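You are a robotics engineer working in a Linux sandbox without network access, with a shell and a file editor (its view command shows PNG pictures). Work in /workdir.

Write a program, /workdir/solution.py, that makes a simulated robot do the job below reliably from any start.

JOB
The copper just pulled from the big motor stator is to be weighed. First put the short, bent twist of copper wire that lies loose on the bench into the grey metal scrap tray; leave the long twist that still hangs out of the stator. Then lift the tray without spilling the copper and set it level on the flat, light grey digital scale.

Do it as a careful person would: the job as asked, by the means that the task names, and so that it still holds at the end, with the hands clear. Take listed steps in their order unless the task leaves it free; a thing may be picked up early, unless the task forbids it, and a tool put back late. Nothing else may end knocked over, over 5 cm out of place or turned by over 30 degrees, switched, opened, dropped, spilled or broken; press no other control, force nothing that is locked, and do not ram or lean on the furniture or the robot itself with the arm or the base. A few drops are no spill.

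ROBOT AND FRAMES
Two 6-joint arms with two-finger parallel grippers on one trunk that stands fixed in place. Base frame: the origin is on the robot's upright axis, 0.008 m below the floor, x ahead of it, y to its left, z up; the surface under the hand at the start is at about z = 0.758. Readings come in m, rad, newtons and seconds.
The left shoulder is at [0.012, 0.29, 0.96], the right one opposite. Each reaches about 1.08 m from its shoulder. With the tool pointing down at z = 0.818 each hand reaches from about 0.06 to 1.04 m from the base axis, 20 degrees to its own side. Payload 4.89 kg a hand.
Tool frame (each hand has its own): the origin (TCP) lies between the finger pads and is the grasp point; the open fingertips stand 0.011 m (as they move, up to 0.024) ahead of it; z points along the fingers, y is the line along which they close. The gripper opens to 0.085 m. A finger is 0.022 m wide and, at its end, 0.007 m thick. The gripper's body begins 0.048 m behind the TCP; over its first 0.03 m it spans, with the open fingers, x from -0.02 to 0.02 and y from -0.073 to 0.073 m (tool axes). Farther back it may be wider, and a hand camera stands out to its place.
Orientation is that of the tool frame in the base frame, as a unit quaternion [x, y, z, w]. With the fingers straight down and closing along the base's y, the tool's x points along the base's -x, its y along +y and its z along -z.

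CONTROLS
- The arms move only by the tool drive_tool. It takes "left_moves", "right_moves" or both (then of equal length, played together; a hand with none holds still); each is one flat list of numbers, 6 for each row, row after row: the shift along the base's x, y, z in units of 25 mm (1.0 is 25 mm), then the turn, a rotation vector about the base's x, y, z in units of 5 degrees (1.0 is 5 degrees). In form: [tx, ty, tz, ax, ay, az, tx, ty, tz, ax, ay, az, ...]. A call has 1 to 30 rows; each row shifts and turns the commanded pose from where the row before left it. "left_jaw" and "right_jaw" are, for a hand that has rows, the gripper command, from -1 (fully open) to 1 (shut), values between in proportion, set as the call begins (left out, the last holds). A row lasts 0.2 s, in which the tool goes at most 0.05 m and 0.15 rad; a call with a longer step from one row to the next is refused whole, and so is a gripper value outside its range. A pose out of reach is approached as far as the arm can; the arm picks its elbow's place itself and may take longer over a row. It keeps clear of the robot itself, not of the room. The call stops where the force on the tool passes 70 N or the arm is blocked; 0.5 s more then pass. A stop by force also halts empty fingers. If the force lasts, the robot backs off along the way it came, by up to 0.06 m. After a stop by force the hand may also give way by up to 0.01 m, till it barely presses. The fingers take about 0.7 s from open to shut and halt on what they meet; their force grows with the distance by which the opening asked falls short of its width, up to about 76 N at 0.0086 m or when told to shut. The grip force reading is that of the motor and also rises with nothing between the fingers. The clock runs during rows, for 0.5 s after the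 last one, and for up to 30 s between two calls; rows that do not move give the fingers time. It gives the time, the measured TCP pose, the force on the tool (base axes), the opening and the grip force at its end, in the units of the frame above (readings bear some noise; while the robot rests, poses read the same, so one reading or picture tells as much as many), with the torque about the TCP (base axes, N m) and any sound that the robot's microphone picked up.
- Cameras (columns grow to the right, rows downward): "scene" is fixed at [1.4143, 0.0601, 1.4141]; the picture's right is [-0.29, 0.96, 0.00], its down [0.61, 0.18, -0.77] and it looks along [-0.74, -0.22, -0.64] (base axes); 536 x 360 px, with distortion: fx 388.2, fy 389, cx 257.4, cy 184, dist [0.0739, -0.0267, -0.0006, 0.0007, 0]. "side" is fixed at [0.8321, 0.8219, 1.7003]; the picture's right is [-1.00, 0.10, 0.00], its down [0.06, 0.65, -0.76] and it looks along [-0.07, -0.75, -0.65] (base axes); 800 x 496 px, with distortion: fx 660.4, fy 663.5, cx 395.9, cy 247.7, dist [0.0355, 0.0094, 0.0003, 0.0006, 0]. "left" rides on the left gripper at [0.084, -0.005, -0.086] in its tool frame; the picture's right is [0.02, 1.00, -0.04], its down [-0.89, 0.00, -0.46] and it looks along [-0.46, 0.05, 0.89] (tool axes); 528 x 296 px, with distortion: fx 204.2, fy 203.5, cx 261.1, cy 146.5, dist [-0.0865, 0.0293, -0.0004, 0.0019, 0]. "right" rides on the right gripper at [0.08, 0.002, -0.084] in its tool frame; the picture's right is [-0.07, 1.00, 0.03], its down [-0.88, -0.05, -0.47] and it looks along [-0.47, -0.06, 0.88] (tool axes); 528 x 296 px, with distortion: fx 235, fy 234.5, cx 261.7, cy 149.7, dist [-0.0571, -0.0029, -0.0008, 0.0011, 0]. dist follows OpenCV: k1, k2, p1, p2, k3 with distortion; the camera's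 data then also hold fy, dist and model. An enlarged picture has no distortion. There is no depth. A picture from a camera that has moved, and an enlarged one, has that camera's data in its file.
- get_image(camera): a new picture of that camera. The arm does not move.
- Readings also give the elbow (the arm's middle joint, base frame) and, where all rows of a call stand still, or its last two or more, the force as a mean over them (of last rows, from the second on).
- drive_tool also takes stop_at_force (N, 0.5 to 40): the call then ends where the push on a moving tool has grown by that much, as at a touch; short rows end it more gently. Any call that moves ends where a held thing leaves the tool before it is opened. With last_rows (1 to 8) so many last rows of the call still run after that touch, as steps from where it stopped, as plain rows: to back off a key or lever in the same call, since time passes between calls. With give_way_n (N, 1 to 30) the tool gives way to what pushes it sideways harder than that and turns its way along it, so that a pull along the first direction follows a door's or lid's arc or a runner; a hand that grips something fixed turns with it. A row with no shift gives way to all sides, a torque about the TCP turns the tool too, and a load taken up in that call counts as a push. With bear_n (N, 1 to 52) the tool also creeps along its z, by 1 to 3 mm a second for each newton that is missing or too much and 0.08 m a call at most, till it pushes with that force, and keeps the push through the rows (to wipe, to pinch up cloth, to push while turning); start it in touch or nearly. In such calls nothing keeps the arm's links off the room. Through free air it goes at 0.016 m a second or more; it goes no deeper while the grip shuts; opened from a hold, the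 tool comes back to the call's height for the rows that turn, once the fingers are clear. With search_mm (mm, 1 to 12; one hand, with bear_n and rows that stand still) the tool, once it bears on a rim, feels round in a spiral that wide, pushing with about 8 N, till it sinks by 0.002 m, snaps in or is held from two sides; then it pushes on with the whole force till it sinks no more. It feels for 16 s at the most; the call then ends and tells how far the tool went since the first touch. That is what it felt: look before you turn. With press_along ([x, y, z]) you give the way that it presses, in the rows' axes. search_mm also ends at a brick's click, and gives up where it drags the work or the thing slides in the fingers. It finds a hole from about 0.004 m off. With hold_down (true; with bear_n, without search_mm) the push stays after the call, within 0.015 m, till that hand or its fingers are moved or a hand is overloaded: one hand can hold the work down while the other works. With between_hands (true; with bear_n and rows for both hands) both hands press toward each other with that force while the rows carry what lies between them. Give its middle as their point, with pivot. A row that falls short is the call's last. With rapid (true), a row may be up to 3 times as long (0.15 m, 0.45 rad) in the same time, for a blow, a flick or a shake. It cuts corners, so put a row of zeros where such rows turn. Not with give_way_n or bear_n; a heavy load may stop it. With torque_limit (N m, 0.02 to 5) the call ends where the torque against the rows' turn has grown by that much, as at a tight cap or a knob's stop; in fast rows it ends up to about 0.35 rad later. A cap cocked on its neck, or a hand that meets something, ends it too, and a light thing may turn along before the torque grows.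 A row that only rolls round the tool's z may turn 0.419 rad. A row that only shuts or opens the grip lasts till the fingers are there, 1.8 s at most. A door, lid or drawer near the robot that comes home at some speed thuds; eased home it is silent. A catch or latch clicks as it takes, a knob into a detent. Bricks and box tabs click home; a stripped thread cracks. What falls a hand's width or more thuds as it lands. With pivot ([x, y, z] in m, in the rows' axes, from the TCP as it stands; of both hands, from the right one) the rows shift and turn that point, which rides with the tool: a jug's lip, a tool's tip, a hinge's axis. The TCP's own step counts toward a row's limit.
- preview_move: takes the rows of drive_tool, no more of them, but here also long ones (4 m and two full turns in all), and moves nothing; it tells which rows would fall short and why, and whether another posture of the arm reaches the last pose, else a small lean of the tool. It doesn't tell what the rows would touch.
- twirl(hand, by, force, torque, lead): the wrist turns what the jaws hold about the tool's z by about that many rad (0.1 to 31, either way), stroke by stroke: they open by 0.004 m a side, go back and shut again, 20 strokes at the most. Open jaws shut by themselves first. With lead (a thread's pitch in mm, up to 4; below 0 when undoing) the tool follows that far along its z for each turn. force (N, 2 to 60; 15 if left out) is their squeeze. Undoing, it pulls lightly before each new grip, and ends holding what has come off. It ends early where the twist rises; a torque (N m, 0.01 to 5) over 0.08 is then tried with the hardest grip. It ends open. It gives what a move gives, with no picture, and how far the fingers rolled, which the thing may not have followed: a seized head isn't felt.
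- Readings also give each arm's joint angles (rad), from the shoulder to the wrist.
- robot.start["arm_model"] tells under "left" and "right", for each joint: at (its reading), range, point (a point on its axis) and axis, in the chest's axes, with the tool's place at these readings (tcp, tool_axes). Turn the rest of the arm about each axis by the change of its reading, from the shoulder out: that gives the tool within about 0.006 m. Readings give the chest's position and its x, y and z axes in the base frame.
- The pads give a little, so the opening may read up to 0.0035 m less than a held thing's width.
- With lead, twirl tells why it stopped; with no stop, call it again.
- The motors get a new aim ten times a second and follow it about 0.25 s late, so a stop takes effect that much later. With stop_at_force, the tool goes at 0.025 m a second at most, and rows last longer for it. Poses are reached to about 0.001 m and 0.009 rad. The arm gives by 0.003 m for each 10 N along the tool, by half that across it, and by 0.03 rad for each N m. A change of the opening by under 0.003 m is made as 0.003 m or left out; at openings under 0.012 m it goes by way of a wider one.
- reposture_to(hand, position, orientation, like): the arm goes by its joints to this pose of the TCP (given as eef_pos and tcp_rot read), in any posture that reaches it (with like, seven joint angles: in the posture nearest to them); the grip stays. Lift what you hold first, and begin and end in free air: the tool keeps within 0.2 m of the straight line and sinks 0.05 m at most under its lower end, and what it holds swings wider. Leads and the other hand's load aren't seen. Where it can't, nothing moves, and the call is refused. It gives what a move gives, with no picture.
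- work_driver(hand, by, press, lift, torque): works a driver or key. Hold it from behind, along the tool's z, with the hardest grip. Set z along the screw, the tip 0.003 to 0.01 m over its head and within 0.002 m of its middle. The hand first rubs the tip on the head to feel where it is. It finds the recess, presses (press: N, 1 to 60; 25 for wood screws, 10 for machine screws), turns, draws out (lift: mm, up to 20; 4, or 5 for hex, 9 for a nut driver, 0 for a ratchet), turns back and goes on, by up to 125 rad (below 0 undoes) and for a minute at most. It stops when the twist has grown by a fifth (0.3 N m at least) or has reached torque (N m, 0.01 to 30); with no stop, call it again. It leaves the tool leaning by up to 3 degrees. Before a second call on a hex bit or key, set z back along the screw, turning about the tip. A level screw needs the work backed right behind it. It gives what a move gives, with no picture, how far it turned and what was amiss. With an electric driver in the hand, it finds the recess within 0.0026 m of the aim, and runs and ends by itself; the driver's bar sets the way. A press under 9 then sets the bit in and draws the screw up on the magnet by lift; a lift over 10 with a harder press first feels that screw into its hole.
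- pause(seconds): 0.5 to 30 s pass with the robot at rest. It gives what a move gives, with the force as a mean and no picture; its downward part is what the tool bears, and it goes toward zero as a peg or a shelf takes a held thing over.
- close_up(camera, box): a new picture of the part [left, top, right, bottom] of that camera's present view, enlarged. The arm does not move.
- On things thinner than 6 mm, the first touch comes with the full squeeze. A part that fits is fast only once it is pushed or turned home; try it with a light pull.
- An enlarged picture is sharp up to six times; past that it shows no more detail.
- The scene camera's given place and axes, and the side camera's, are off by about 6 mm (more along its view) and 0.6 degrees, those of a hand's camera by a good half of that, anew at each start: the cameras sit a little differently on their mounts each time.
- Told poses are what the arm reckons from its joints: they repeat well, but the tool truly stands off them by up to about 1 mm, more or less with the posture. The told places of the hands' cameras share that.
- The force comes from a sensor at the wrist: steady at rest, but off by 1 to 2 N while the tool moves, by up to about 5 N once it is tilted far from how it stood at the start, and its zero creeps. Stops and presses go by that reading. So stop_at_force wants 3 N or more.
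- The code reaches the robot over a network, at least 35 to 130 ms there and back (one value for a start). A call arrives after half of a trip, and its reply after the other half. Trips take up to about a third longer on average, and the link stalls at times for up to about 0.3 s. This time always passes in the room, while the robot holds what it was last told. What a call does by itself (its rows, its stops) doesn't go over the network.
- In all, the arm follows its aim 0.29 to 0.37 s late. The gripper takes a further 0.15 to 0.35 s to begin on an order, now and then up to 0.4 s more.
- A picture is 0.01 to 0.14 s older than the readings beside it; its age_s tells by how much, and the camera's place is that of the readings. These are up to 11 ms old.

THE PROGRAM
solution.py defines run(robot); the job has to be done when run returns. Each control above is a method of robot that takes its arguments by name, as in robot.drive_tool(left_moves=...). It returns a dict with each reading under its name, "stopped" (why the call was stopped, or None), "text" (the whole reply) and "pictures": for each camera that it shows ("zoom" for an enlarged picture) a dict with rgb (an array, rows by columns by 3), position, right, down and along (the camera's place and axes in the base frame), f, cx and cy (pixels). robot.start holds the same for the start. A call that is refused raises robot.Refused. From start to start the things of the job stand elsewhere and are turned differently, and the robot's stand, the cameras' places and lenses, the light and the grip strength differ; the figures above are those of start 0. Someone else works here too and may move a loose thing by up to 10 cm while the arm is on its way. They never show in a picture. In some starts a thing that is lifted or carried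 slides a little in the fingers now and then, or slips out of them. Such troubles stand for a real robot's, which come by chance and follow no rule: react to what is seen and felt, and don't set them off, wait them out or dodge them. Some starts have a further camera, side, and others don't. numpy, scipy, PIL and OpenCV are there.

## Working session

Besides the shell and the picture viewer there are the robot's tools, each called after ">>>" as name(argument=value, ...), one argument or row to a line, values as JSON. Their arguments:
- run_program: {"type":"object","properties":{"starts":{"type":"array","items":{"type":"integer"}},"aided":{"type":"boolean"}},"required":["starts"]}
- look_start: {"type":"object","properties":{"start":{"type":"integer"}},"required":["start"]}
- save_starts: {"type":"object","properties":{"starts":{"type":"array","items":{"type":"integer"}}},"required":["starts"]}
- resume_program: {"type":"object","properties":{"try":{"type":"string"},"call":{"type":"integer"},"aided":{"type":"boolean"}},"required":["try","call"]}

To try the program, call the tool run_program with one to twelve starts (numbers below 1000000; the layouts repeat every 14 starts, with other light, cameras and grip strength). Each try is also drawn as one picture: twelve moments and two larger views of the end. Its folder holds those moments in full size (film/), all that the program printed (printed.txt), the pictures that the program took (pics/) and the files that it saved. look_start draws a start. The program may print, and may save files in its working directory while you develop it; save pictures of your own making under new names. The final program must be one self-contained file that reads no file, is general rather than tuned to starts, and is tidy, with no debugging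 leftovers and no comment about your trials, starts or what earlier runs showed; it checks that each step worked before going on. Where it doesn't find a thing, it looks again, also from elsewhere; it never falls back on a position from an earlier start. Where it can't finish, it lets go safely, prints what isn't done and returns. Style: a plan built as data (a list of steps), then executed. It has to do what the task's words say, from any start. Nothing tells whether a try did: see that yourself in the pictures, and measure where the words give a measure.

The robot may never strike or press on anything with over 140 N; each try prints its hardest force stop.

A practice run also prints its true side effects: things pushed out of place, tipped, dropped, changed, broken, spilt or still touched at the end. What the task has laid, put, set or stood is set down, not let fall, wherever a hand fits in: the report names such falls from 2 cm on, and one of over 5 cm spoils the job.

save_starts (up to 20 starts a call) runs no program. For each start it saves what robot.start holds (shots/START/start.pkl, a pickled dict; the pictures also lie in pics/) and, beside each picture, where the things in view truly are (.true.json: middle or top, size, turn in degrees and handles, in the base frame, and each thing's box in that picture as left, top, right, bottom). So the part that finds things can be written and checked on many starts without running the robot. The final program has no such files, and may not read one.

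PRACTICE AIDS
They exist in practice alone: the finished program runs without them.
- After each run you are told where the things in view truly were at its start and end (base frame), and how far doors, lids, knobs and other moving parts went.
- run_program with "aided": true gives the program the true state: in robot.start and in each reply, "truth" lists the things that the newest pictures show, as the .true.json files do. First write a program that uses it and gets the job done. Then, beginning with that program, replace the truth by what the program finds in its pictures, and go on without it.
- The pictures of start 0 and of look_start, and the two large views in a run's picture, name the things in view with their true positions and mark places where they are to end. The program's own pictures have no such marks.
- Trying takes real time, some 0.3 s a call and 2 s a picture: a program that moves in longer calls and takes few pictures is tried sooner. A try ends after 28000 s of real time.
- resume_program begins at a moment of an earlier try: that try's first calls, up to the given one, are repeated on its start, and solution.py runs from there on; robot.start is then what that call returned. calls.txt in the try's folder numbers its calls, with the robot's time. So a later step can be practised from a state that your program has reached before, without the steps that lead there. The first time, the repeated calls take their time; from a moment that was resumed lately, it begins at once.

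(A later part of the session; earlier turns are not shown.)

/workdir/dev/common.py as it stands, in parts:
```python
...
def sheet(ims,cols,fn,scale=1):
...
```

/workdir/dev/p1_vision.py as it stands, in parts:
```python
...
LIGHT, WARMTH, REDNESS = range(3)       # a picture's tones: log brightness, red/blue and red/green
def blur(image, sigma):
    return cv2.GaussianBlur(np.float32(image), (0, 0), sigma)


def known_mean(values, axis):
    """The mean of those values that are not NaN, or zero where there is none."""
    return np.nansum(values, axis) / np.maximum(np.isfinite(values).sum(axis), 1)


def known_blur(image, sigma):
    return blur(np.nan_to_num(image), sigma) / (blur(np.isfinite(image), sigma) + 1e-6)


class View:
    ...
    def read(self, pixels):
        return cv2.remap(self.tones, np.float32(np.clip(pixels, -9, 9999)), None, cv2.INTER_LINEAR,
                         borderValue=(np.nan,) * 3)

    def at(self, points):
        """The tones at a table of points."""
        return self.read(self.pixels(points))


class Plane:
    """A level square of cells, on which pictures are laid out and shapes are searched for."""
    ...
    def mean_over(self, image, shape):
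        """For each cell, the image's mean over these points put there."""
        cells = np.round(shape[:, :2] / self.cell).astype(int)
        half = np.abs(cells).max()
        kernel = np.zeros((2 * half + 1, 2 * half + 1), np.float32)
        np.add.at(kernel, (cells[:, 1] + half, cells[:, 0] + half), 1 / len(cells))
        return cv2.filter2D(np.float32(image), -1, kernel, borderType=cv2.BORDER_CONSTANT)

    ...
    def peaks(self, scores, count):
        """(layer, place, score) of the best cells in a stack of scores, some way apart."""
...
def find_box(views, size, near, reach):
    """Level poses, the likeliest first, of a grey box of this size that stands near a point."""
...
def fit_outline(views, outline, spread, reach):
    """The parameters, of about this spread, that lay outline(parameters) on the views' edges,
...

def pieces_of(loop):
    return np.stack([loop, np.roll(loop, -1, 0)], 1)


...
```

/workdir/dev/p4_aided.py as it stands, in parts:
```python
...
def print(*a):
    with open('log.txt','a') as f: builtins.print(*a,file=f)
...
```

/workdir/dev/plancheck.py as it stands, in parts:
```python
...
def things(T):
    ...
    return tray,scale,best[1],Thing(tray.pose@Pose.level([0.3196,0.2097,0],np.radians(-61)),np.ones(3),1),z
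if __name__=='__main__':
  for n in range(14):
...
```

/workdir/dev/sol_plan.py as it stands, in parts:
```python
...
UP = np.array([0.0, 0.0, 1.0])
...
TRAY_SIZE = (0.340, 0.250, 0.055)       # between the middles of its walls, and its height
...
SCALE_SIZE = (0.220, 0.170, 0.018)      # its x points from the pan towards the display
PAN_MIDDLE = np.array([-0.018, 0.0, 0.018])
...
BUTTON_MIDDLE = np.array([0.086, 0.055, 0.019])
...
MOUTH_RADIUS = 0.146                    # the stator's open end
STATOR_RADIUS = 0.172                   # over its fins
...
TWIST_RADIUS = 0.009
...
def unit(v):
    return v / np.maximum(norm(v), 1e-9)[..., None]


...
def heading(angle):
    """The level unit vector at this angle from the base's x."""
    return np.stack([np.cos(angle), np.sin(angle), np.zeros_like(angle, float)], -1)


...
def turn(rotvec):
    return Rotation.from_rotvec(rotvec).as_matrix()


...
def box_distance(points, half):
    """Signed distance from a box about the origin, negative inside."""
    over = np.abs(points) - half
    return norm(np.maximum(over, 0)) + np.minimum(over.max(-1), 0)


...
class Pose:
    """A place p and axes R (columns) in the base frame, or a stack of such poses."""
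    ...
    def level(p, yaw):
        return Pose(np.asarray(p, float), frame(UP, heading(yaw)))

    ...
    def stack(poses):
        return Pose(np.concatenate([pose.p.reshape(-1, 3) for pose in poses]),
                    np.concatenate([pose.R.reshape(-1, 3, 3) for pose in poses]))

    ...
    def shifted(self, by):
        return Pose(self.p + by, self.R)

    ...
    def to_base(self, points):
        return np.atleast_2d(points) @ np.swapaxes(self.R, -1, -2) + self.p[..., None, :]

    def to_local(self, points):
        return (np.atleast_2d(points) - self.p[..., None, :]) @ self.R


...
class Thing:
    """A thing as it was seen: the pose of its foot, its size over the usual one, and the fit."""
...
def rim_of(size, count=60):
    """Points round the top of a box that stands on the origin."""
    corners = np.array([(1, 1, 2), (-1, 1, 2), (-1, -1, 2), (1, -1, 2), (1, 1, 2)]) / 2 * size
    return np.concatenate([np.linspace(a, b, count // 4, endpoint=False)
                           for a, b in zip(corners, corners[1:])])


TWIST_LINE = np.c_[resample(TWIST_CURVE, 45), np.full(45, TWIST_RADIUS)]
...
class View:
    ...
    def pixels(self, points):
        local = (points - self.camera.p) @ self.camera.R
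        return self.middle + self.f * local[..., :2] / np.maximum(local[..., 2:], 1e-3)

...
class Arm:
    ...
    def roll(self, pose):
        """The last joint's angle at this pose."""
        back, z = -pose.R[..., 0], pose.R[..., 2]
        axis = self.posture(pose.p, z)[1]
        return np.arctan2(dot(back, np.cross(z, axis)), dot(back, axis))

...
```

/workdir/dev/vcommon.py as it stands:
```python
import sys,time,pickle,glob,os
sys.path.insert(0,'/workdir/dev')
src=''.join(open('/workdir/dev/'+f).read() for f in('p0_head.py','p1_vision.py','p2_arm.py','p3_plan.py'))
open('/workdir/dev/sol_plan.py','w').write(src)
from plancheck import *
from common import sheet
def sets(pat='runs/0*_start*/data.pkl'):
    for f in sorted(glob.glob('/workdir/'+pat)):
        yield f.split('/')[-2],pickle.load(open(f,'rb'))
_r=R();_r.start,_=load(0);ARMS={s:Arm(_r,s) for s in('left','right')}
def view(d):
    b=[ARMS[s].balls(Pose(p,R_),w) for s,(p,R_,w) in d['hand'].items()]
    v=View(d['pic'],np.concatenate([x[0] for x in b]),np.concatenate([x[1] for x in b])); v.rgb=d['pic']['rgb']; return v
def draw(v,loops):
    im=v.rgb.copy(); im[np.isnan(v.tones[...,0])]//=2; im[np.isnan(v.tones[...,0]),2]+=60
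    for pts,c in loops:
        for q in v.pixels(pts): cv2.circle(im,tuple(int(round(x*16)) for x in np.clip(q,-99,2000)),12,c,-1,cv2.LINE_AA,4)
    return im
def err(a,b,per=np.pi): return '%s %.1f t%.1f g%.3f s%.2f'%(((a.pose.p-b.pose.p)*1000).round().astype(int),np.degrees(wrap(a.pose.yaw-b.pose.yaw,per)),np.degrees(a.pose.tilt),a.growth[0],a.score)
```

View /workdir/dev/a.png

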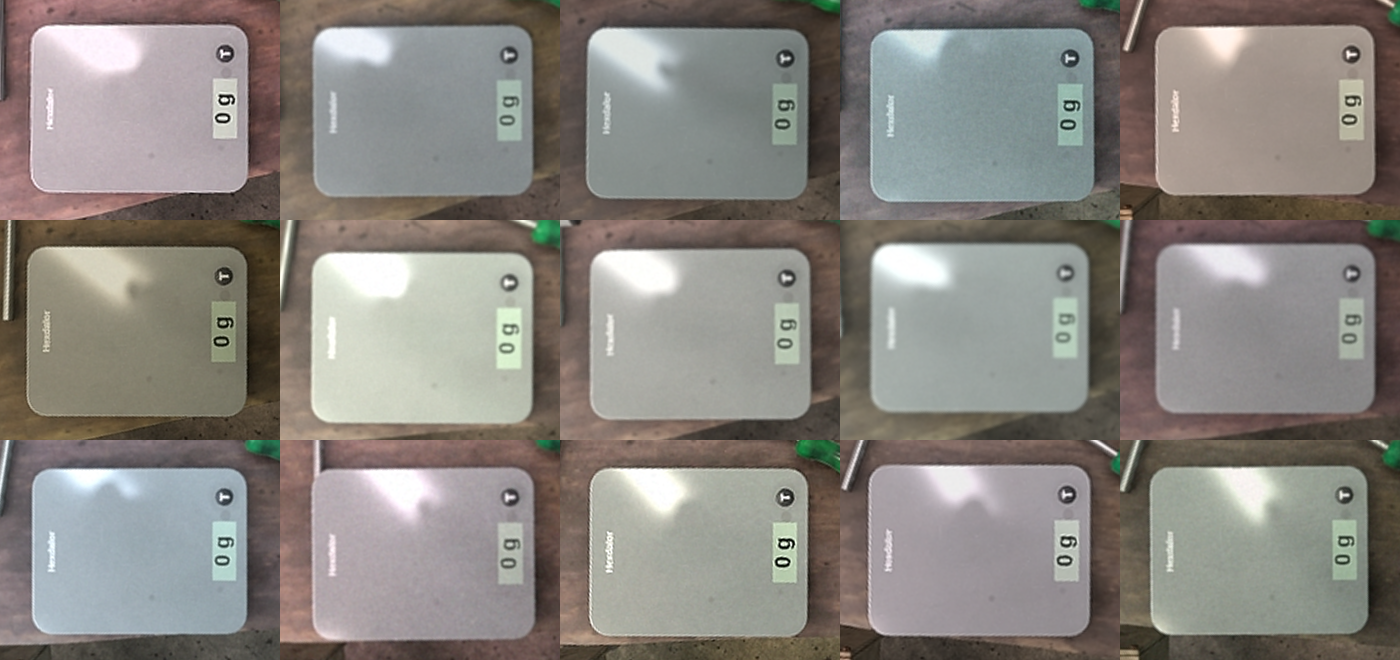

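View /workdir/dev/b.png

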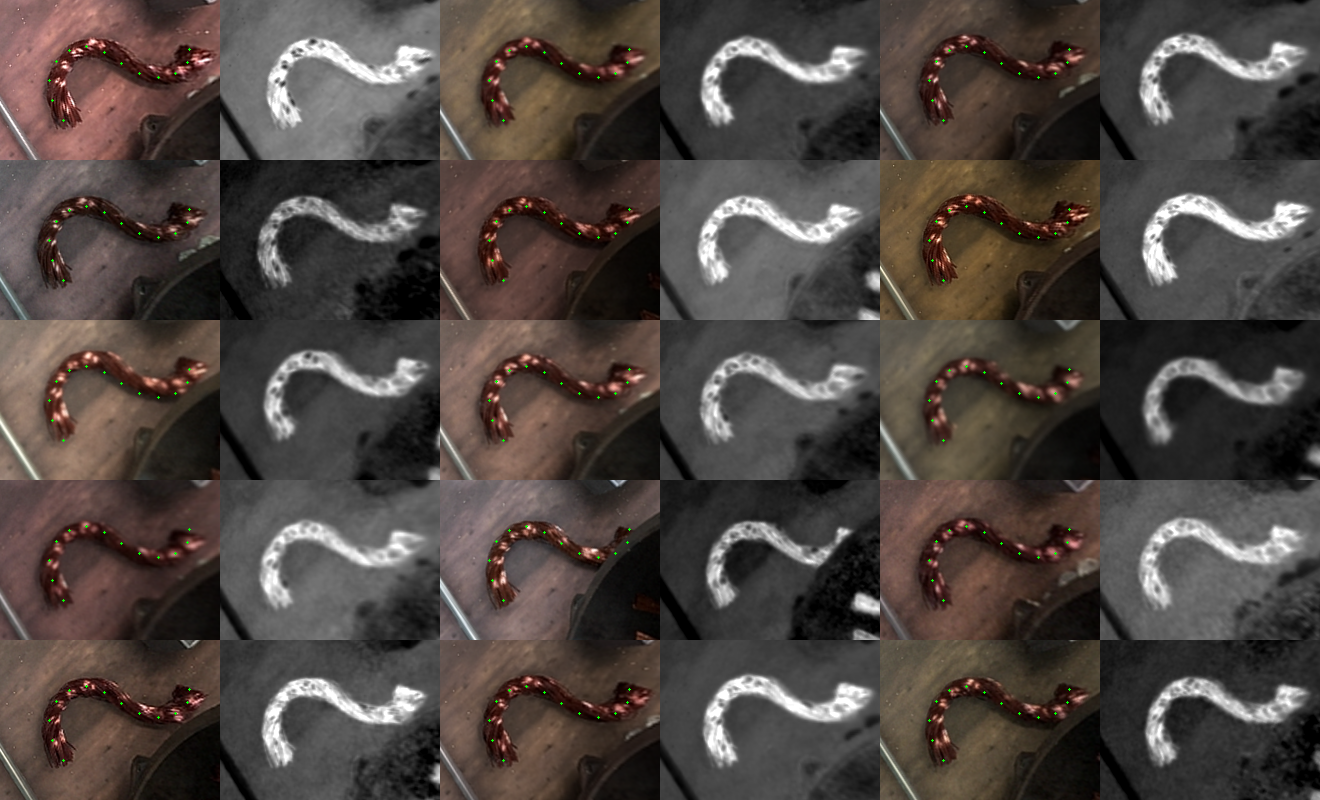

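```bash
cd /workdir/dev && python3 - <<'E'
s=open('p1_vision.py').read()
s=s[:s.index('def pieces_of')]
s+='''def pieces_of(*loops):
    return np.concatenate([np.stack([loop, np.roll(loop, -1, 0)], 1) for loop in loops])


def mouth_ring(radius, count=36):
    """Points round the stator's axis, in the plane of its mouth."""
    angles = np.linspace(0, 2 * np.pi, count, endpoint=False)
    return np.roll(radius * heading(angles), 1, 1) + STATOR_RADIUS * UP


TRAY_RIM = pieces_of(rim_of(TRAY_SIZE, 28))
TRAY_EDGES = np.concatenate([TRAY_RIM, TRAY_RIM * (1, 1, 0.02)])
SCALE_EDGES = pieces_of(rim_of(SCALE_SIZE, 32)).reshape(4, 8, 2, 3)[:, 1:-1].reshape(-1, 2, 3)
MOUTH_EDGES = pieces_of(mouth_ring(MOUTH_RADIUS))


def nudged(pose, about, change):
    """The pose shifted by change[:3] and turned by change[3:6] about a point."""
    return Pose(about + change[:3], turn(change[3:6])) @ pose.shifted(-about)


def fit_thing(views, thing, edges, rise, tilt=0.0, shift=0.015, growth=0.015, about=None):
    """The thing, moved by about these amounts at most so that its edges lie on the views'."""
    def changed(change, score=0.0):
        pose = nudged(thing.pose, thing.pose.p if about is None else about, change)
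        return Thing(pose, thing.growth * (1 + change[6]), score)

    spread = (shift, shift, rise, tilt, tilt, 5 * shift, growth)
    change, clearness = fit_outline(views, lambda change: changed(change).at(edges), spread, 0.01)
    return changed(change, known_mean(clearness, 0).mean())


def button_darkness(views, scale):
    """How much darker than its surroundings the place of the scale's tare button looks."""
    rings = heading(np.linspace(0, 2 * np.pi, 24)) * np.array([[[0.005]], [[0.016]]])
    light = np.array([view.at(scale.at(BUTTON_MIDDLE + rings))[..., LIGHT] for view in views])
    return np.median(known_mean(light[:, 1] - light[:, 0], 0))


def facing_right(views, scale):
    """The scale, turned so that its tare button is where the views show it."""
    options = [Thing(scale.pose @ Pose.level((0, 0, 0), flip), scale.growth, scale.score)
               for flip in (0.0, np.pi)]
    return max(options, key=lambda option: button_darkness(views, option))


def copper_on(plane, views):
    """From 0 to 1, how much redder than what lies round it each cell is."""
    layers = []
    for view in views:
        redness = view.at(plane.points)[..., REDNESS]
        filled = np.where(np.isfinite(redness), redness, known_blur(redness, 0.02 / plane.cell))
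        ground = ndimage.grey_opening(blur(filled, 0.002 / plane.cell), int(0.05 / plane.cell))
        layers.append(np.clip((redness - ground - 0.06) / 0.2, 0, 1))
    return known_mean(layers, 0)


def find_twist(views, near, reach):
    """The place near a point where the copper best matches the short twist, either side up."""
    along = unit(np.gradient(TWIST_LINE, axis=0))
    aside = 0.019 * np.cross(UP, along)
    beyond = np.linspace(0.015, 0.04, 12)[:, None]
    border = np.concatenate([TWIST_LINE + aside, TWIST_LINE - aside,
                             TWIST_LINE[0] - beyond * along[0], TWIST_LINE[-1] + beyond * along[-1]])
    options = list(itertools.product(np.radians(np.arange(0, 360, 8)), (1, -1)))
    for cell in (0.003, 0.001):
        plane = Plane(near + TWIST_RADIUS * UP, reach + 0.12, cell)
        copper = copper_on(plane, views)
        shapes = [Thing(Pose.level((0, 0, 0), yaw), np.array([1, side, 1]), 0) for yaw, side in options]
        scores = [plane.mean_over(blur(copper, 0.004 / cell), shape.at(TWIST_LINE))
                  - plane.mean_over(copper, shape.at(border)) for shape in shapes]
        layer, place, score = plane.peaks(np.array(scores), 1)[0]
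        (yaw, side), near, reach = options[layer], place - TWIST_RADIUS * UP, 0.01
        options = [(yaw + change, side) for change in np.radians(np.arange(-6, 6.1, 1.5))]
    return Thing(Pose.level(near, yaw), np.array([1, side, 1]), score)


def find_mouth(views, near, reach):
    """Poses of the stator, the likeliest first, by the dark ring of its open end."""
    plane = Plane(near, reach, 0.016)
    rings = np.array([mouth_ring(MOUTH_RADIUS + out, 18) for out in (-0.035, -0.012, 0.014)])
    yaws, scores = np.radians(np.arange(0, 360, 10)), []
    places = plane.points.reshape(-1, 1, 3)
    for yaw in yaws:
        points = places + Pose.level((0, 0, 0), yaw).to_base(rings.reshape(-1, 3))
        score = 0
        for view in views:
            light = view.at(points)[..., LIGHT].reshape(len(places), 3, -1)
            step = np.nan_to_num(np.tanh(2 * (light[:, 2] - light[:, :2].max(1))))
            dark = np.tanh(np.nanmedian(view.tones[..., LIGHT]) - 0.3 - light[:, :2])
            faces = unit(view.camera.p - places[:, 0] - STATOR_RADIUS * UP) @ heading(yaw)
            score += np.clip(4 * faces - 1, 0, 1) * (step + np.nan_to_num(dark).mean(1)).mean(1)
        scores.append(score.reshape(plane.points.shape[:2]))
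    return [Thing(Pose.level(place, yaws[layer]), np.ones(3), score)
            for layer, place, score in plane.peaks(np.array(scores), 3)]


def find_clutter(views, scale):
    """Points of the copper and of the green or blue tool handles that lie round the scale."""
    plane = Plane(scale.at(PAN_MIDDLE)[0], 0.3, 0.003)
    redness = known_mean([view.at(plane.points)[..., REDNESS] for view in views], 0)
    beside = box_distance(scale.pose.to_local(plane.points)[..., :2], np.array(SCALE_SIZE[:2]) / 2)
    coloured = (redness < np.median(redness[beside < 0]) - 0.4) | (copper_on(plane, views) > 0.7)
    solid = ndimage.binary_opening(coloured & (beside > 0), np.ones((3, 3)))
    return plane.points[solid & ~ndimage.binary_erosion(solid)]


'''
open('p1_vision.py','w').write(s)
E
cat > v3.py <<'E'
from vcommon import *
from multiprocessing import Pool
def job(a):
    n,D=a; out=[]
    T=[d for d in D if d['tag']=='hover'][0]['T']; tray,scale,twist,stator,z=things(T)
    V=lambda *tags:[view(d) for d in D if d['tag'] in tags]
    z0=lambda p:np.r_[p[:2],0.75]
    t=time.time()
    v=V('tray'); a=fit_thing(v+V('stator'),find_box(v,TRAY_SIZE,z0(tray.pose.p),0.12)[0],TRAY_RIM,0.01); out.append('tray '+err(a,tray))
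    v=V('tray2')
    if v: a=fit_thing(v,find_box(v,TRAY_SIZE,tray.pose.p,0.12)[0],TRAY_RIM,0.002); out.append('tray2 '+err(a,tray))
    v=V('scale'); b=facing_right(v,fit_thing(v,find_box(v,SCALE_SIZE,scale.pose.p,0.12)[0],SCALE_EDGES,0.002)); out.append('scale '+err(b,scale,2*np.pi)+' b%.2f'%button_darkness(v,b))
    cl=find_clutter(v,b); im=draw(v[0],[(cl,(255,255,0)),(b.at(SCALE_EDGES[:,0]),(255,0,0))])
    v=V('stator'); c=find_twist(v,z0(tray.pose.p),0.5); out.append('\n    twist '+err(c,twist,2*np.pi))
    v=V('hover'); c=find_twist(v,twist.pose.p,0.12); out.append('hover '+err(c,twist,2*np.pi))
    v=V('first'); m=find_mouth(v,z0(twist.pose.p),0.45); out.append('\n    mouth first '+err(m[0],stator,2*np.pi)+' %.2f'%m[1].score)
    v=V('stator'); m=find_mouth(v,twist.pose.p,0.45); out.append('st '+err(m[0],stator,2*np.pi)+' %.2f'%m[1].score)
    f=fit_thing(v+V('twist'),m[0],MOUTH_EDGES,0.002);out.append('fit '+err(f,stator,2*np.pi))
    return n+' '+' | '.join(out).replace(' t0.0','')+' %.0fs'%(time.time()-t),[im,draw(v[0],[(f.at(MOUTH_EDGES[:,0]),(0,255,0))])]
if __name__=='__main__':
    res=Pool(os.cpu_count()).map(job,list(sets()))
    for r in res:print(r[0])
    sheet(sum([r[1] for r in res[:8]],[]),4,'a.png',0.7)
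E
nproc; python3 v3.py
```

```text
2multiprocessing.pool.RemoteTraceback: 
"""
Traceback (most recent call last):
  File "/workdir/dev/v3.py", line 9, in job
    v=V('tray'); a=fit_thing(v+V('stator'),find_box(v,TRAY_SIZE,z0(tray.pose.p),0.12)[0],TRAY_RIM,0.01); out.append('tray '+err(a,tray))
                                           ~~~~~~~~^^^^^^^^^^^^^^^^^^^^^^^^^^^^^^^^^^
  File "/workdir/dev/sol_plan.py", line 275, in find_box
    edges = blur(known_mean([plane.edges(layer) for layer in tones], 0), 0.8)
  File "/workdir/dev/sol_plan.py", line 198, in blur
    return cv2.GaussianBlur(np.float32(image), (0, 0), sigma)
           ~~~~~~~~~~~~~~~~^^^^^^^^^^^^^^^^^^^^^^^^^^^^^^^^^^
cv2.error: OpenCV(4.12.0) :-1: error: (-5:Bad argument) in function 'GaussianBlur'
> Overload resolution failed:
>  - src is not a numpy array, neither a scalar
>  - Expected Ptr<cv::UMat> for argument 'src'

"""

The above exception was the direct cause of the following exception:

Traceback (most recent call last):
  File "/workdir/dev/v3.py", line 21, in <module>
    res=Pool(os.cpu_count()).map(job,list(sets()))
cv2.error: OpenCV(4.12.0) :-1: error: (-5:Bad argument) in function 'GaussianBlur'
> Overload resolution failed:
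>  - src is not a numpy array, neither a scalar
>  - Expected Ptr<cv::UMat> for argument 'src'
```

View /workdir/dev/a.png

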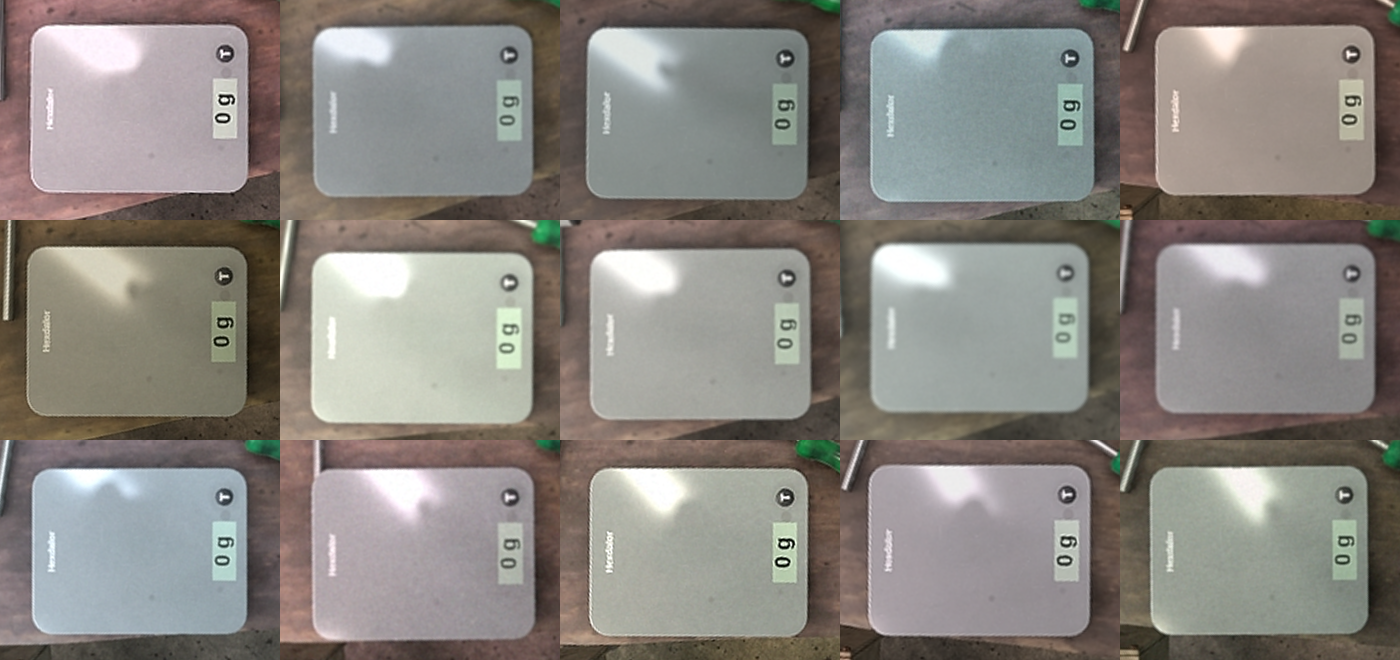

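```bash
cd /workdir/dev && sed -i "s/v=V('tray'); a=/v=V('tray') or V('twist'); a=/" v3.py && python3 v3.py
```

```text
006_start10 tray [-1  3 -2] -0.4 g0.999 s0.87 | tray2 [-1  2  0] -0.4 g0.995 s0.92 | scale [ 1  2 -1] -0.0 g0.982 s0.98 b0.43 | 
    twist [ 3 -3  7] 1.5 g1.000 s0.76 | hover [0 5 0] -1.5 g1.000 s0.75 | 
    mouth first [-12 -18   7] -12.0 g1.000 s1.95 0.94 | st [ 4 46  0] 8.0 g1.000 s1.55 1.32 | fit [ 2 39  0] 12.1 g0.992 s0.70 6s
006_start11 tray [ 0 -2 -4] 0.1 g1.006 s0.95 | tray2 [1 2 0] 0.6 g1.003 s0.88 | scale [-3 -1  0] 0.7 g0.999 s0.96 b0.27 | 
    twist [-5  0  4] 0.0 g1.000 s0.91 | hover [0 3 0] 0.0 g1.000 s0.86 | 
    mouth first [ 36 -25   4] 22.0 g1.000 s2.43 1.71 | st [20  7  0] 12.0 g1.000 s1.52 1.41 | fit [23  4  0] 10.8 g0.998 s0.39 6s
006_start3 tray [-3  2  7] 0.3 g0.992 s0.91 | tray2 [-2  3  0] 0.4 g1.005 s0.95 | scale [4 2 0] -0.6 g0.999 s0.98 b0.32 | 
    twist [ 8  3 -1] -0.5 g1.000 s0.91 | hover [2 4 0] 2.5 g1.000 s0.87 | 
    mouth first [-8  9 -1] 1.0 g1.000 s1.60 1.51 | st [ 24 -23   0] 21.0 g1.000 s1.50 1.12 | fit [ 22 -25  -1] 21.3 g0.996 s0.60 6s
010_start1 tray [-8  0 -1] -0.3 g1.002 s0.84 | tray2 [4 4 0] 0.7 g1.011 s0.88 | scale [-4  3  0] 0.2 g1.005 s0.97 b0.37 | 
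    twist [-5  3 -4] 0.0 g1.000 s0.87 | hover [-3  3  0] 0.0 g1.000 s0.83 | 
    mouth first [-11   6  -4] -10.0 g1.000 s2.04 1.90 | st [ 37 -10   0] 10.0 g1.000 s1.60 1.26 | fit [ 31 -10   0] 13.1 g0.988 s0.57 6s
010_start12 tray [-7  0  0] -0.1 g0.992 s0.76 | tray2 [-6 -2  0] -0.1 g0.993 s0.97 | scale [-3 -4  0] 0.1 g0.991 s0.98 b0.27 | 
    twist [ 6 -1 -8] -2.0 g1.000 s0.86 | hover [ 3 -2  0] 2.5 g1.000 s0.84 | 
    mouth first [16 23 -8] 10.0 g1.000 s1.35 1.32 | st [32  7  0] 10.0 g1.000 s1.50 1.23 | fit [35  4 -1] 12.2 g0.981 s0.67 6s
010_start13 tray [-4  1 -1] 0.5 g1.003 s0.91 | tray2 [-4  1  0] 0.4 g1.001 s0.99 | scale [-1  3  0] -0.3 g0.995 s0.98 b0.31 | 
    twist [-9  0  9] 2.5 g1.000 s0.92 | hover [-4  3  0] 4.0 g1.000 s0.85 | 
    mouth first [2 6 9] 0.0 g1.000 s1.95 1.50 | st [18 22  0] 10.0 g1.000 s1.47 1.09 | fit [18 22 -1] 10.7 g1.000 s0.53 6s
010_start2 tray [-9  4 12] 0.6 g0.975 s0.70 | tray2 [1 7 0] 0.7 g1.006 s0.80 | scale [-7  5  0] -0.1 g1.003 s0.97 b0.37 | 
    twist [-15  -4   7] 2.0 g1.000 s0.86 | hover [-8  3  0] 3.5 g1.000 s0.82 | 
    mouth first [-29   7   7] -11.0 g1.000 s2.34 1.77 | st [19 -9  0] 19.0 g1.000 s1.50 1.39 | fit [24 -9  0] 19.6 g0.992 s0.50 6s
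010_start24 tray [ 0 -4  1] -0.2 g0.999 s0.90 | tray2 [ 0 -4  0] -0.2 g1.001 s0.97 | scale [-3 -2  0] 0.2 g0.998 s0.97 b0.29 | 
    twist [-5 -9  7] 0.5 g1.000 s0.78 | hover [-3  3  0] -2.5 g1.000 s0.78 | 
    mouth first [ 5 14  7] 18.0 g1.000 s1.73 1.20 | st [-11  30   0] 8.0 g1.000 s1.52 1.20 | fit [-14  32   0] 5.9 g1.014 s0.47 6s
010_start25 tray [-3 -4  3] -0.3 g0.985 s0.68 | tray2 [ 3 -3  0] -0.4 g0.997 s0.85 | scale [ 2 -2  0] -0.2 g0.995 s0.97 b0.30 | 
    twist [5 0 4] 1.5 g1.000 s0.89 | hover [4 0 0] 1.5 g1.000 s0.86 | 
    mouth first [-28   7   4] -18.0 g1.000 s1.65 1.57 | st [52 -9  0] 12.0 g1.000 s1.49 1.39 | fit [44 -3 -1] 14.2 g0.997 s0.48 6s
010_start4 tray [ 2 -6 -3] -0.3 g1.004 s0.94 | tray2 [ 4 -5  0] -0.2 g1.002 s0.95 | scale [-3 -5  0] -0.0 g0.996 s0.97 b0.31 | 
    twist [-4 -4  5] -1.0 g1.000 s0.84 | hover [-2 -1  0] -1.0 g1.000 s0.81 | 
    mouth first [-29   7   5] -19.0 g1.000 s1.78 1.38 | st [35 -9  0] 11.0 g1.000 s1.44 1.35 | fit [35 -7  0] 9.6 g0.988 s0.50 6s
010_start5 tray [ 0 -2 -3] -0.1 g0.991 s0.95 | tray2 [ 3 -1 -1] -0.1 g0.987 s0.98 | scale [ 0  1 -1] 0.1 g0.975 s0.97 b0.33 | 
    twist [-1  1  2] 2.5 g1.000 s0.88 | hover [1 4 0] 6.0 g1.000 s0.80 | 
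    mouth first [-42   7   2] -18.0 g1.000 s1.60 1.38 | st [38 -9  0] 22.0 g1.000 s1.49 1.24 | fit [36 -3  1] 21.3 g0.987 s0.60 6s
010_start6 tray [-68 -87  -1] -84.2 g0.997 s0.18 | scale [-4 -3  0] 0.4 g1.004 s0.96 b0.21 | 
    twist [-11  -4   6] 1.5 g1.000 s0.83 | hover [ 0 -2  0] 3.0 g1.000 s0.83 | 
    mouth first [-443 -312    6] 142.0 g1.000 s0.96 0.83 | st [21 24  0] 12.0 g1.000 s1.58 1.28 | fit [22 22  0] 13.6 g0.992 s0.60 5s
010_start7 tray [-1 -1  1] 0.1 g0.994 s0.88 | tray2 [2 3 0] 0.1 g0.998 s0.99 | scale [ 0  3 -1] -0.6 g0.986 s0.97 b0.42 | 
    twist [ 7  4 -9] -2.0 g1.000 s0.92 | hover [0 3 0] 0.0 g1.000 s0.83 | 
    mouth first [43 -9 -9] 15.0 g1.000 s2.12 2.02 | st [27  7  0] 15.0 g1.000 s1.56 0.94 | fit [28  4  0] 16.6 g0.991 s0.62 6s
010_start8 tray [0 3 1] -0.5 g1.006 s0.97 | tray2 [0 1 0] -0.5 g1.007 s0.99 | scale [0 1 0] -0.2 g0.997 s0.98 b0.32 | 
    twist [-4  3  8] 0.0 g1.000 s0.93 | hover [6 2 0] -1.5 g1.000 s0.87 | 
    mouth first [30 -7  8] 19.0 g1.000 s2.63 2.05 | st [30 -7  0] 19.0 g1.000 s1.68 1.27 | fit [27 -6 -1] 19.4 g1.002 s0.62 6s
010_start9 tray [-1  3 -1] -0.3 g0.995 s0.93 | tray2 [-1  2  0] -0.3 g0.993 s0.91 | scale [-1  1 -1] 0.3 g0.985 s0.98 b0.25 | 
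    twist [ 5 11 -8] -1.5 g1.000 s0.94 | hover [0 6 0] 0.0 g1.000 s0.86 | 
    mouth first [-19 -14  -8] -12.0 g1.000 s1.24 1.12 | st [29 34  0] 8.0 g1.000 s1.46 1.12 | fit [25 30  0] 12.4 g0.991 s0.62 6s
```

View /workdir/dev/a.png

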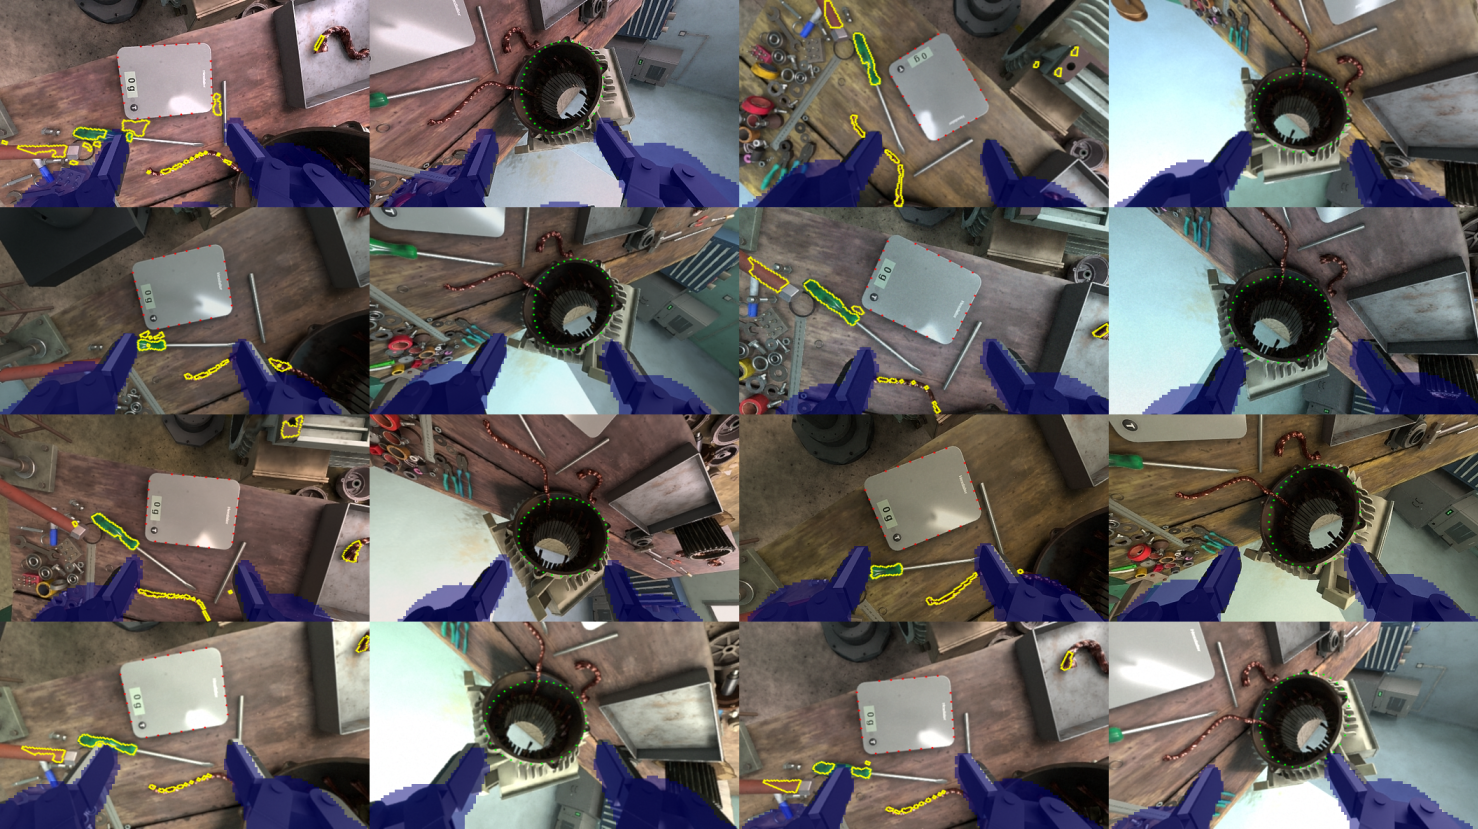

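```bash
cd /workdir/dev && cat > v2.py <<'E'
from vcommon import *
ims=[]
for n,D in list(sets())[0:15:3]:
    T=[d for d in D if d['tag']=='hover'][0]['T']; tray,scale,twist,stator,z=things(T)
    for tag in('stator','twist','scale','tray'):
        v=view([d for d in D if d['tag']==tag][0]) if any(d['tag']==tag for d in D) else v
        X,Y=np.meshgrid(np.arange(-.2,.2,.00125),np.arange(.37,-.03,-.00125))
        P=stator.pose.to_base(np.c_[0*X.ravel(),X.ravel(),Y.ravel()]).reshape(*X.shape,3)
        im=cv2.remap(v.rgb,np.float32(v.pixels(P)),None,cv2.INTER_CUBIC); im=np.uint8(255*(im/255)**0.6)
        for p in mouth_ring(MOUTH_RADIUS,18): cv2.circle(im,(int((p[1]+.2)*800),int((.37-p[2])*800)),1,(0,255,0),-1)
        ims.append(im)
sheet(ims[:16],4,'a.png')
E
python3 v2.py
```

```text
(no output)
```

View /workdir/dev/a.png

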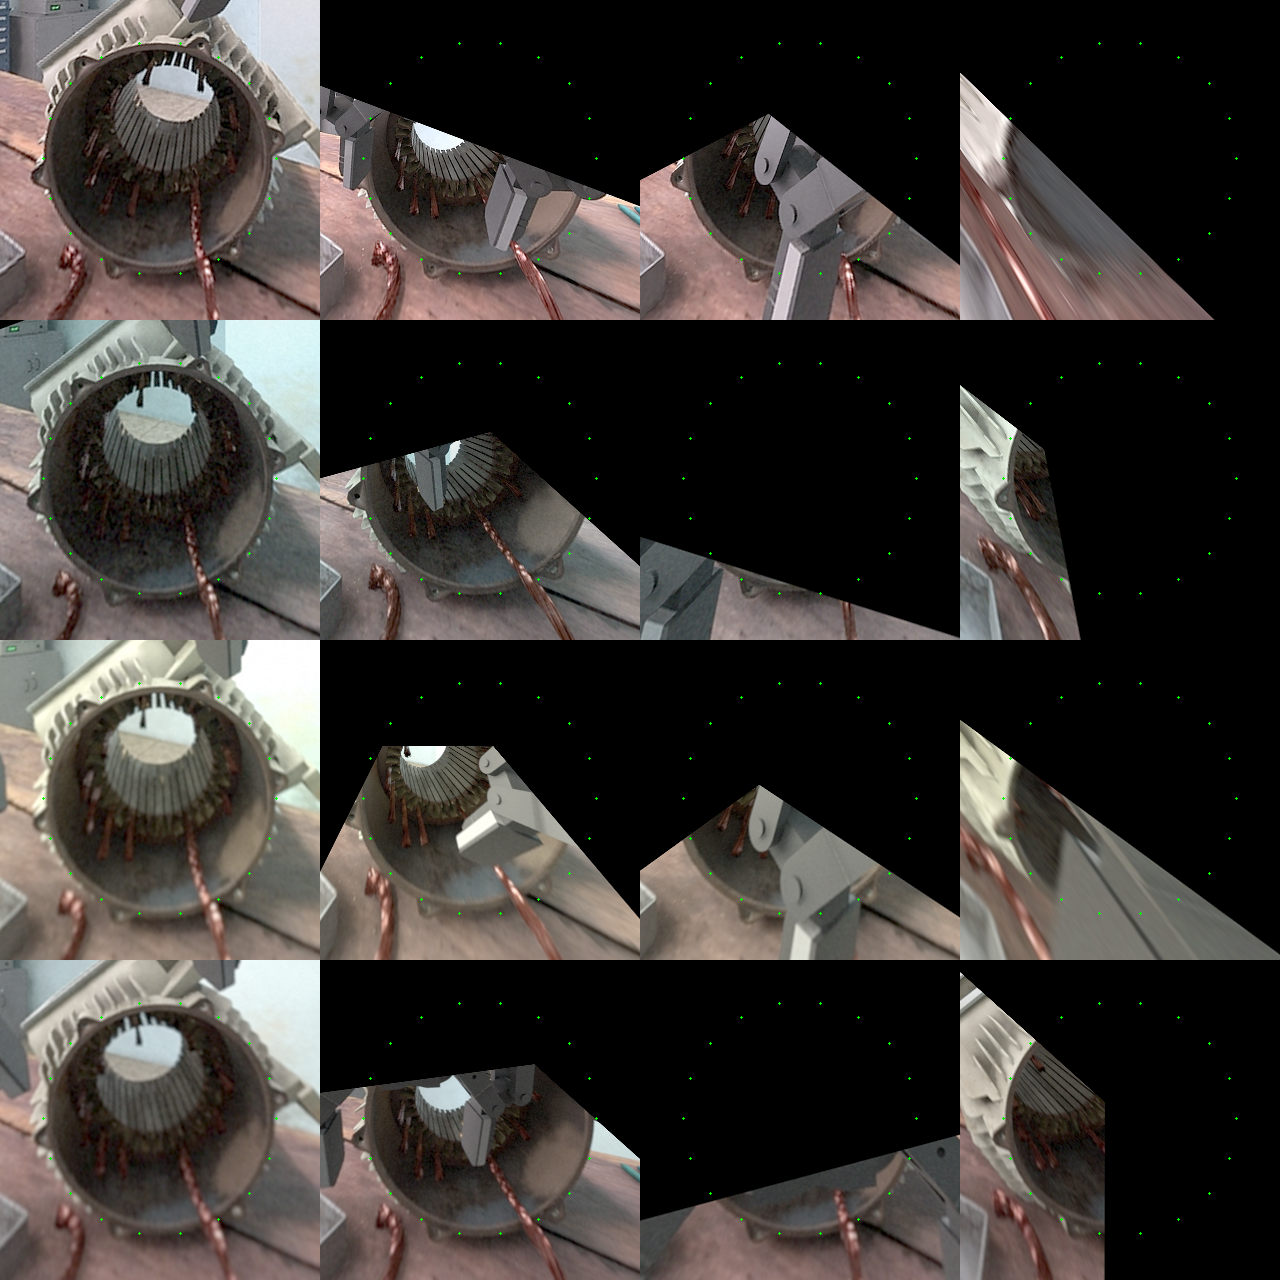

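```bash
cd /workdir/dev && python3 - <<'E'
s=open('p1_vision.py').read()
a=s.index('def find_mouth');b=s.index('def find_clutter')
s=s[:a]+'''def find_stator(views, near, reach, yaws):
    """The stator, by the dark ring of its open end. The smaller the reach, the finer the search."""
    plane = Plane(near, reach, reach / 24)
    places, band = plane.points.reshape(-1, 1, 3), 0.003 + plane.cell / 2
    rings = np.concatenate([mouth_ring(MOUTH_RADIUS + out, 24) for out in (-band, band)])
    scores = np.zeros((len(yaws), len(places)))
    for view in views:
        usual = np.nanmedian(view.tones[..., LIGHT])
        towards = unit(view.camera.p - places[:, 0] - STATOR_RADIUS * UP)
        for score, yaw in zip(scores, yaws):
            light = view.at(places + Pose.level((0, 0, 0), yaw).to_base(rings))[..., LIGHT]
            inside, outside = np.split(light, 2, 1)
            match = np.tanh(3 * (outside - inside)) + band / 0.015 * np.tanh(usual - 0.3 - inside)
            score += np.clip(4 * towards @ heading(yaw) - 0.6, 0, 1) * np.nan_to_num(match).mean(1)
    layer, place, score = plane.peaks(scores.reshape(-1, *plane.points.shape[:2]), 1)[0]
    return Thing(Pose.level(place, yaws[layer]), np.ones(3), score / len(views))


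'''+s[b:]
s=s.replace("MOUTH_EDGES = pieces_of(mouth_ring(MOUTH_RADIUS))\n","")
open('p1_vision.py','w').write(s)
E
cat > v4.py <<'E'
from vcommon import *
from multiprocessing import Pool
def job(a):
    n,D=a; out=[]
    T=[d for d in D if d['tag']=='hover'][0]['T']; tray,scale,twist,stator,z=things(T)
    V=lambda *tags:[view(d) for d in D if d['tag'] in tags]
    t=time.time()
    m=find_stator(V('stator'),twist.pose.p,0.4,np.radians(np.arange(0,360,10))); out.append('st '+err(m,stator,2*np.pi))
    for tags in (['stator'],['stator','tray','twist']):
        f=find_stator(V(*tags),m.pose.p,0.07,m.pose.yaw+np.radians(np.arange(-28,29,2)));out.append('fit '+err(f,stator,2*np.pi))
    return n+' '+' | '.join(out).replace(' t0.0 g1.000','')+' %.0fs'%(time.time()-t)
if __name__=='__main__':
    for r in Pool(2).map(job,list(sets())):print(r)
E
python3 v4.py
```

```text
006_start10 st [-6 33  0] 8.0 s1.42 | fit [ -6 -17   0] -14.0 s0.95 | fit [ -6 -19   0] -14.0 s0.41 1s
006_start11 st [24  5  0] 12.0 s1.41 | fit [-14  -4   0] -2.0 s0.87 | fit [-14   2   0] -6.0 s0.53 1s
006_start3 st [ 24 -25   0] 21.0 s1.36 | fit [-8 18  0] -7.0 s0.88 | fit [-6 13  0] -5.0 s0.42 1s
010_start1 st [23  4  0] 10.0 s1.48 | fit [-23   4   0] -6.0 s0.92 | fit [-18   4   0] -6.0 s0.49 1s
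010_start12 st [36  5  0] 10.0 s1.33 | fit [-28   0   0] -14.0 s0.87 | fit [-19  11   0] -14.0 s0.39 1s
010_start13 st [24 22  0] 10.0 s1.30 | fit [-11  -4   0] -2.0 s0.83 | fit [-8 -4  0] -2.0 s0.38 1s
010_start2 st [-11  21   0] -21.0 s1.33 | fit [-32   1   0] -13.0 s0.80 | fit [-32   1   0] -13.0 s0.38 1s
010_start24 st [-5 33  0] 18.0 s1.28 | fit [ -2 -28   0] -8.0 s0.82 | fit [15 33  0] 26.0 s0.37 1s
010_start25 st [ 40 -12   0] 22.0 s1.34 | fit [-6 -3  0] -4.0 s0.83 | fit [-6 -3  0] -4.0 s0.47 1s
010_start4 st [ 22 -12   0] 11.0 s1.33 | fit [-13  -6   0] -3.0 s0.87 | fit [-13   0   0] -7.0 s0.55 1s
010_start5 st [-8  5  0] -8.0 s1.35 | fit [ 24 -21   0] 18.0 s0.86 | fit [ 24 -21   0] 18.0 s0.38 1s
010_start6 st [27  8  0] 12.0 s1.37 | fit [-14 -13   0] -2.0 s0.87 | fit [-11 -13   0] 0.0 s0.54 1s
010_start7 st [31  5  0] 15.0 s1.40 | fit [-13  10   0] -9.0 s0.90 | fit [-13  10   0] -9.0 s0.41 1s
010_start8 st [34  7  0] 9.0 s1.49 | fit [-19   7   0] -9.0 s0.94 | fit [-22   7   0] -7.0 s0.54 1s
010_start9 st [19 35  0] 8.0 s1.34 | fit [-19  -9   0] -14.0 s0.91 | fit [-16  -6   0] -14.0 s0.40 1s
```

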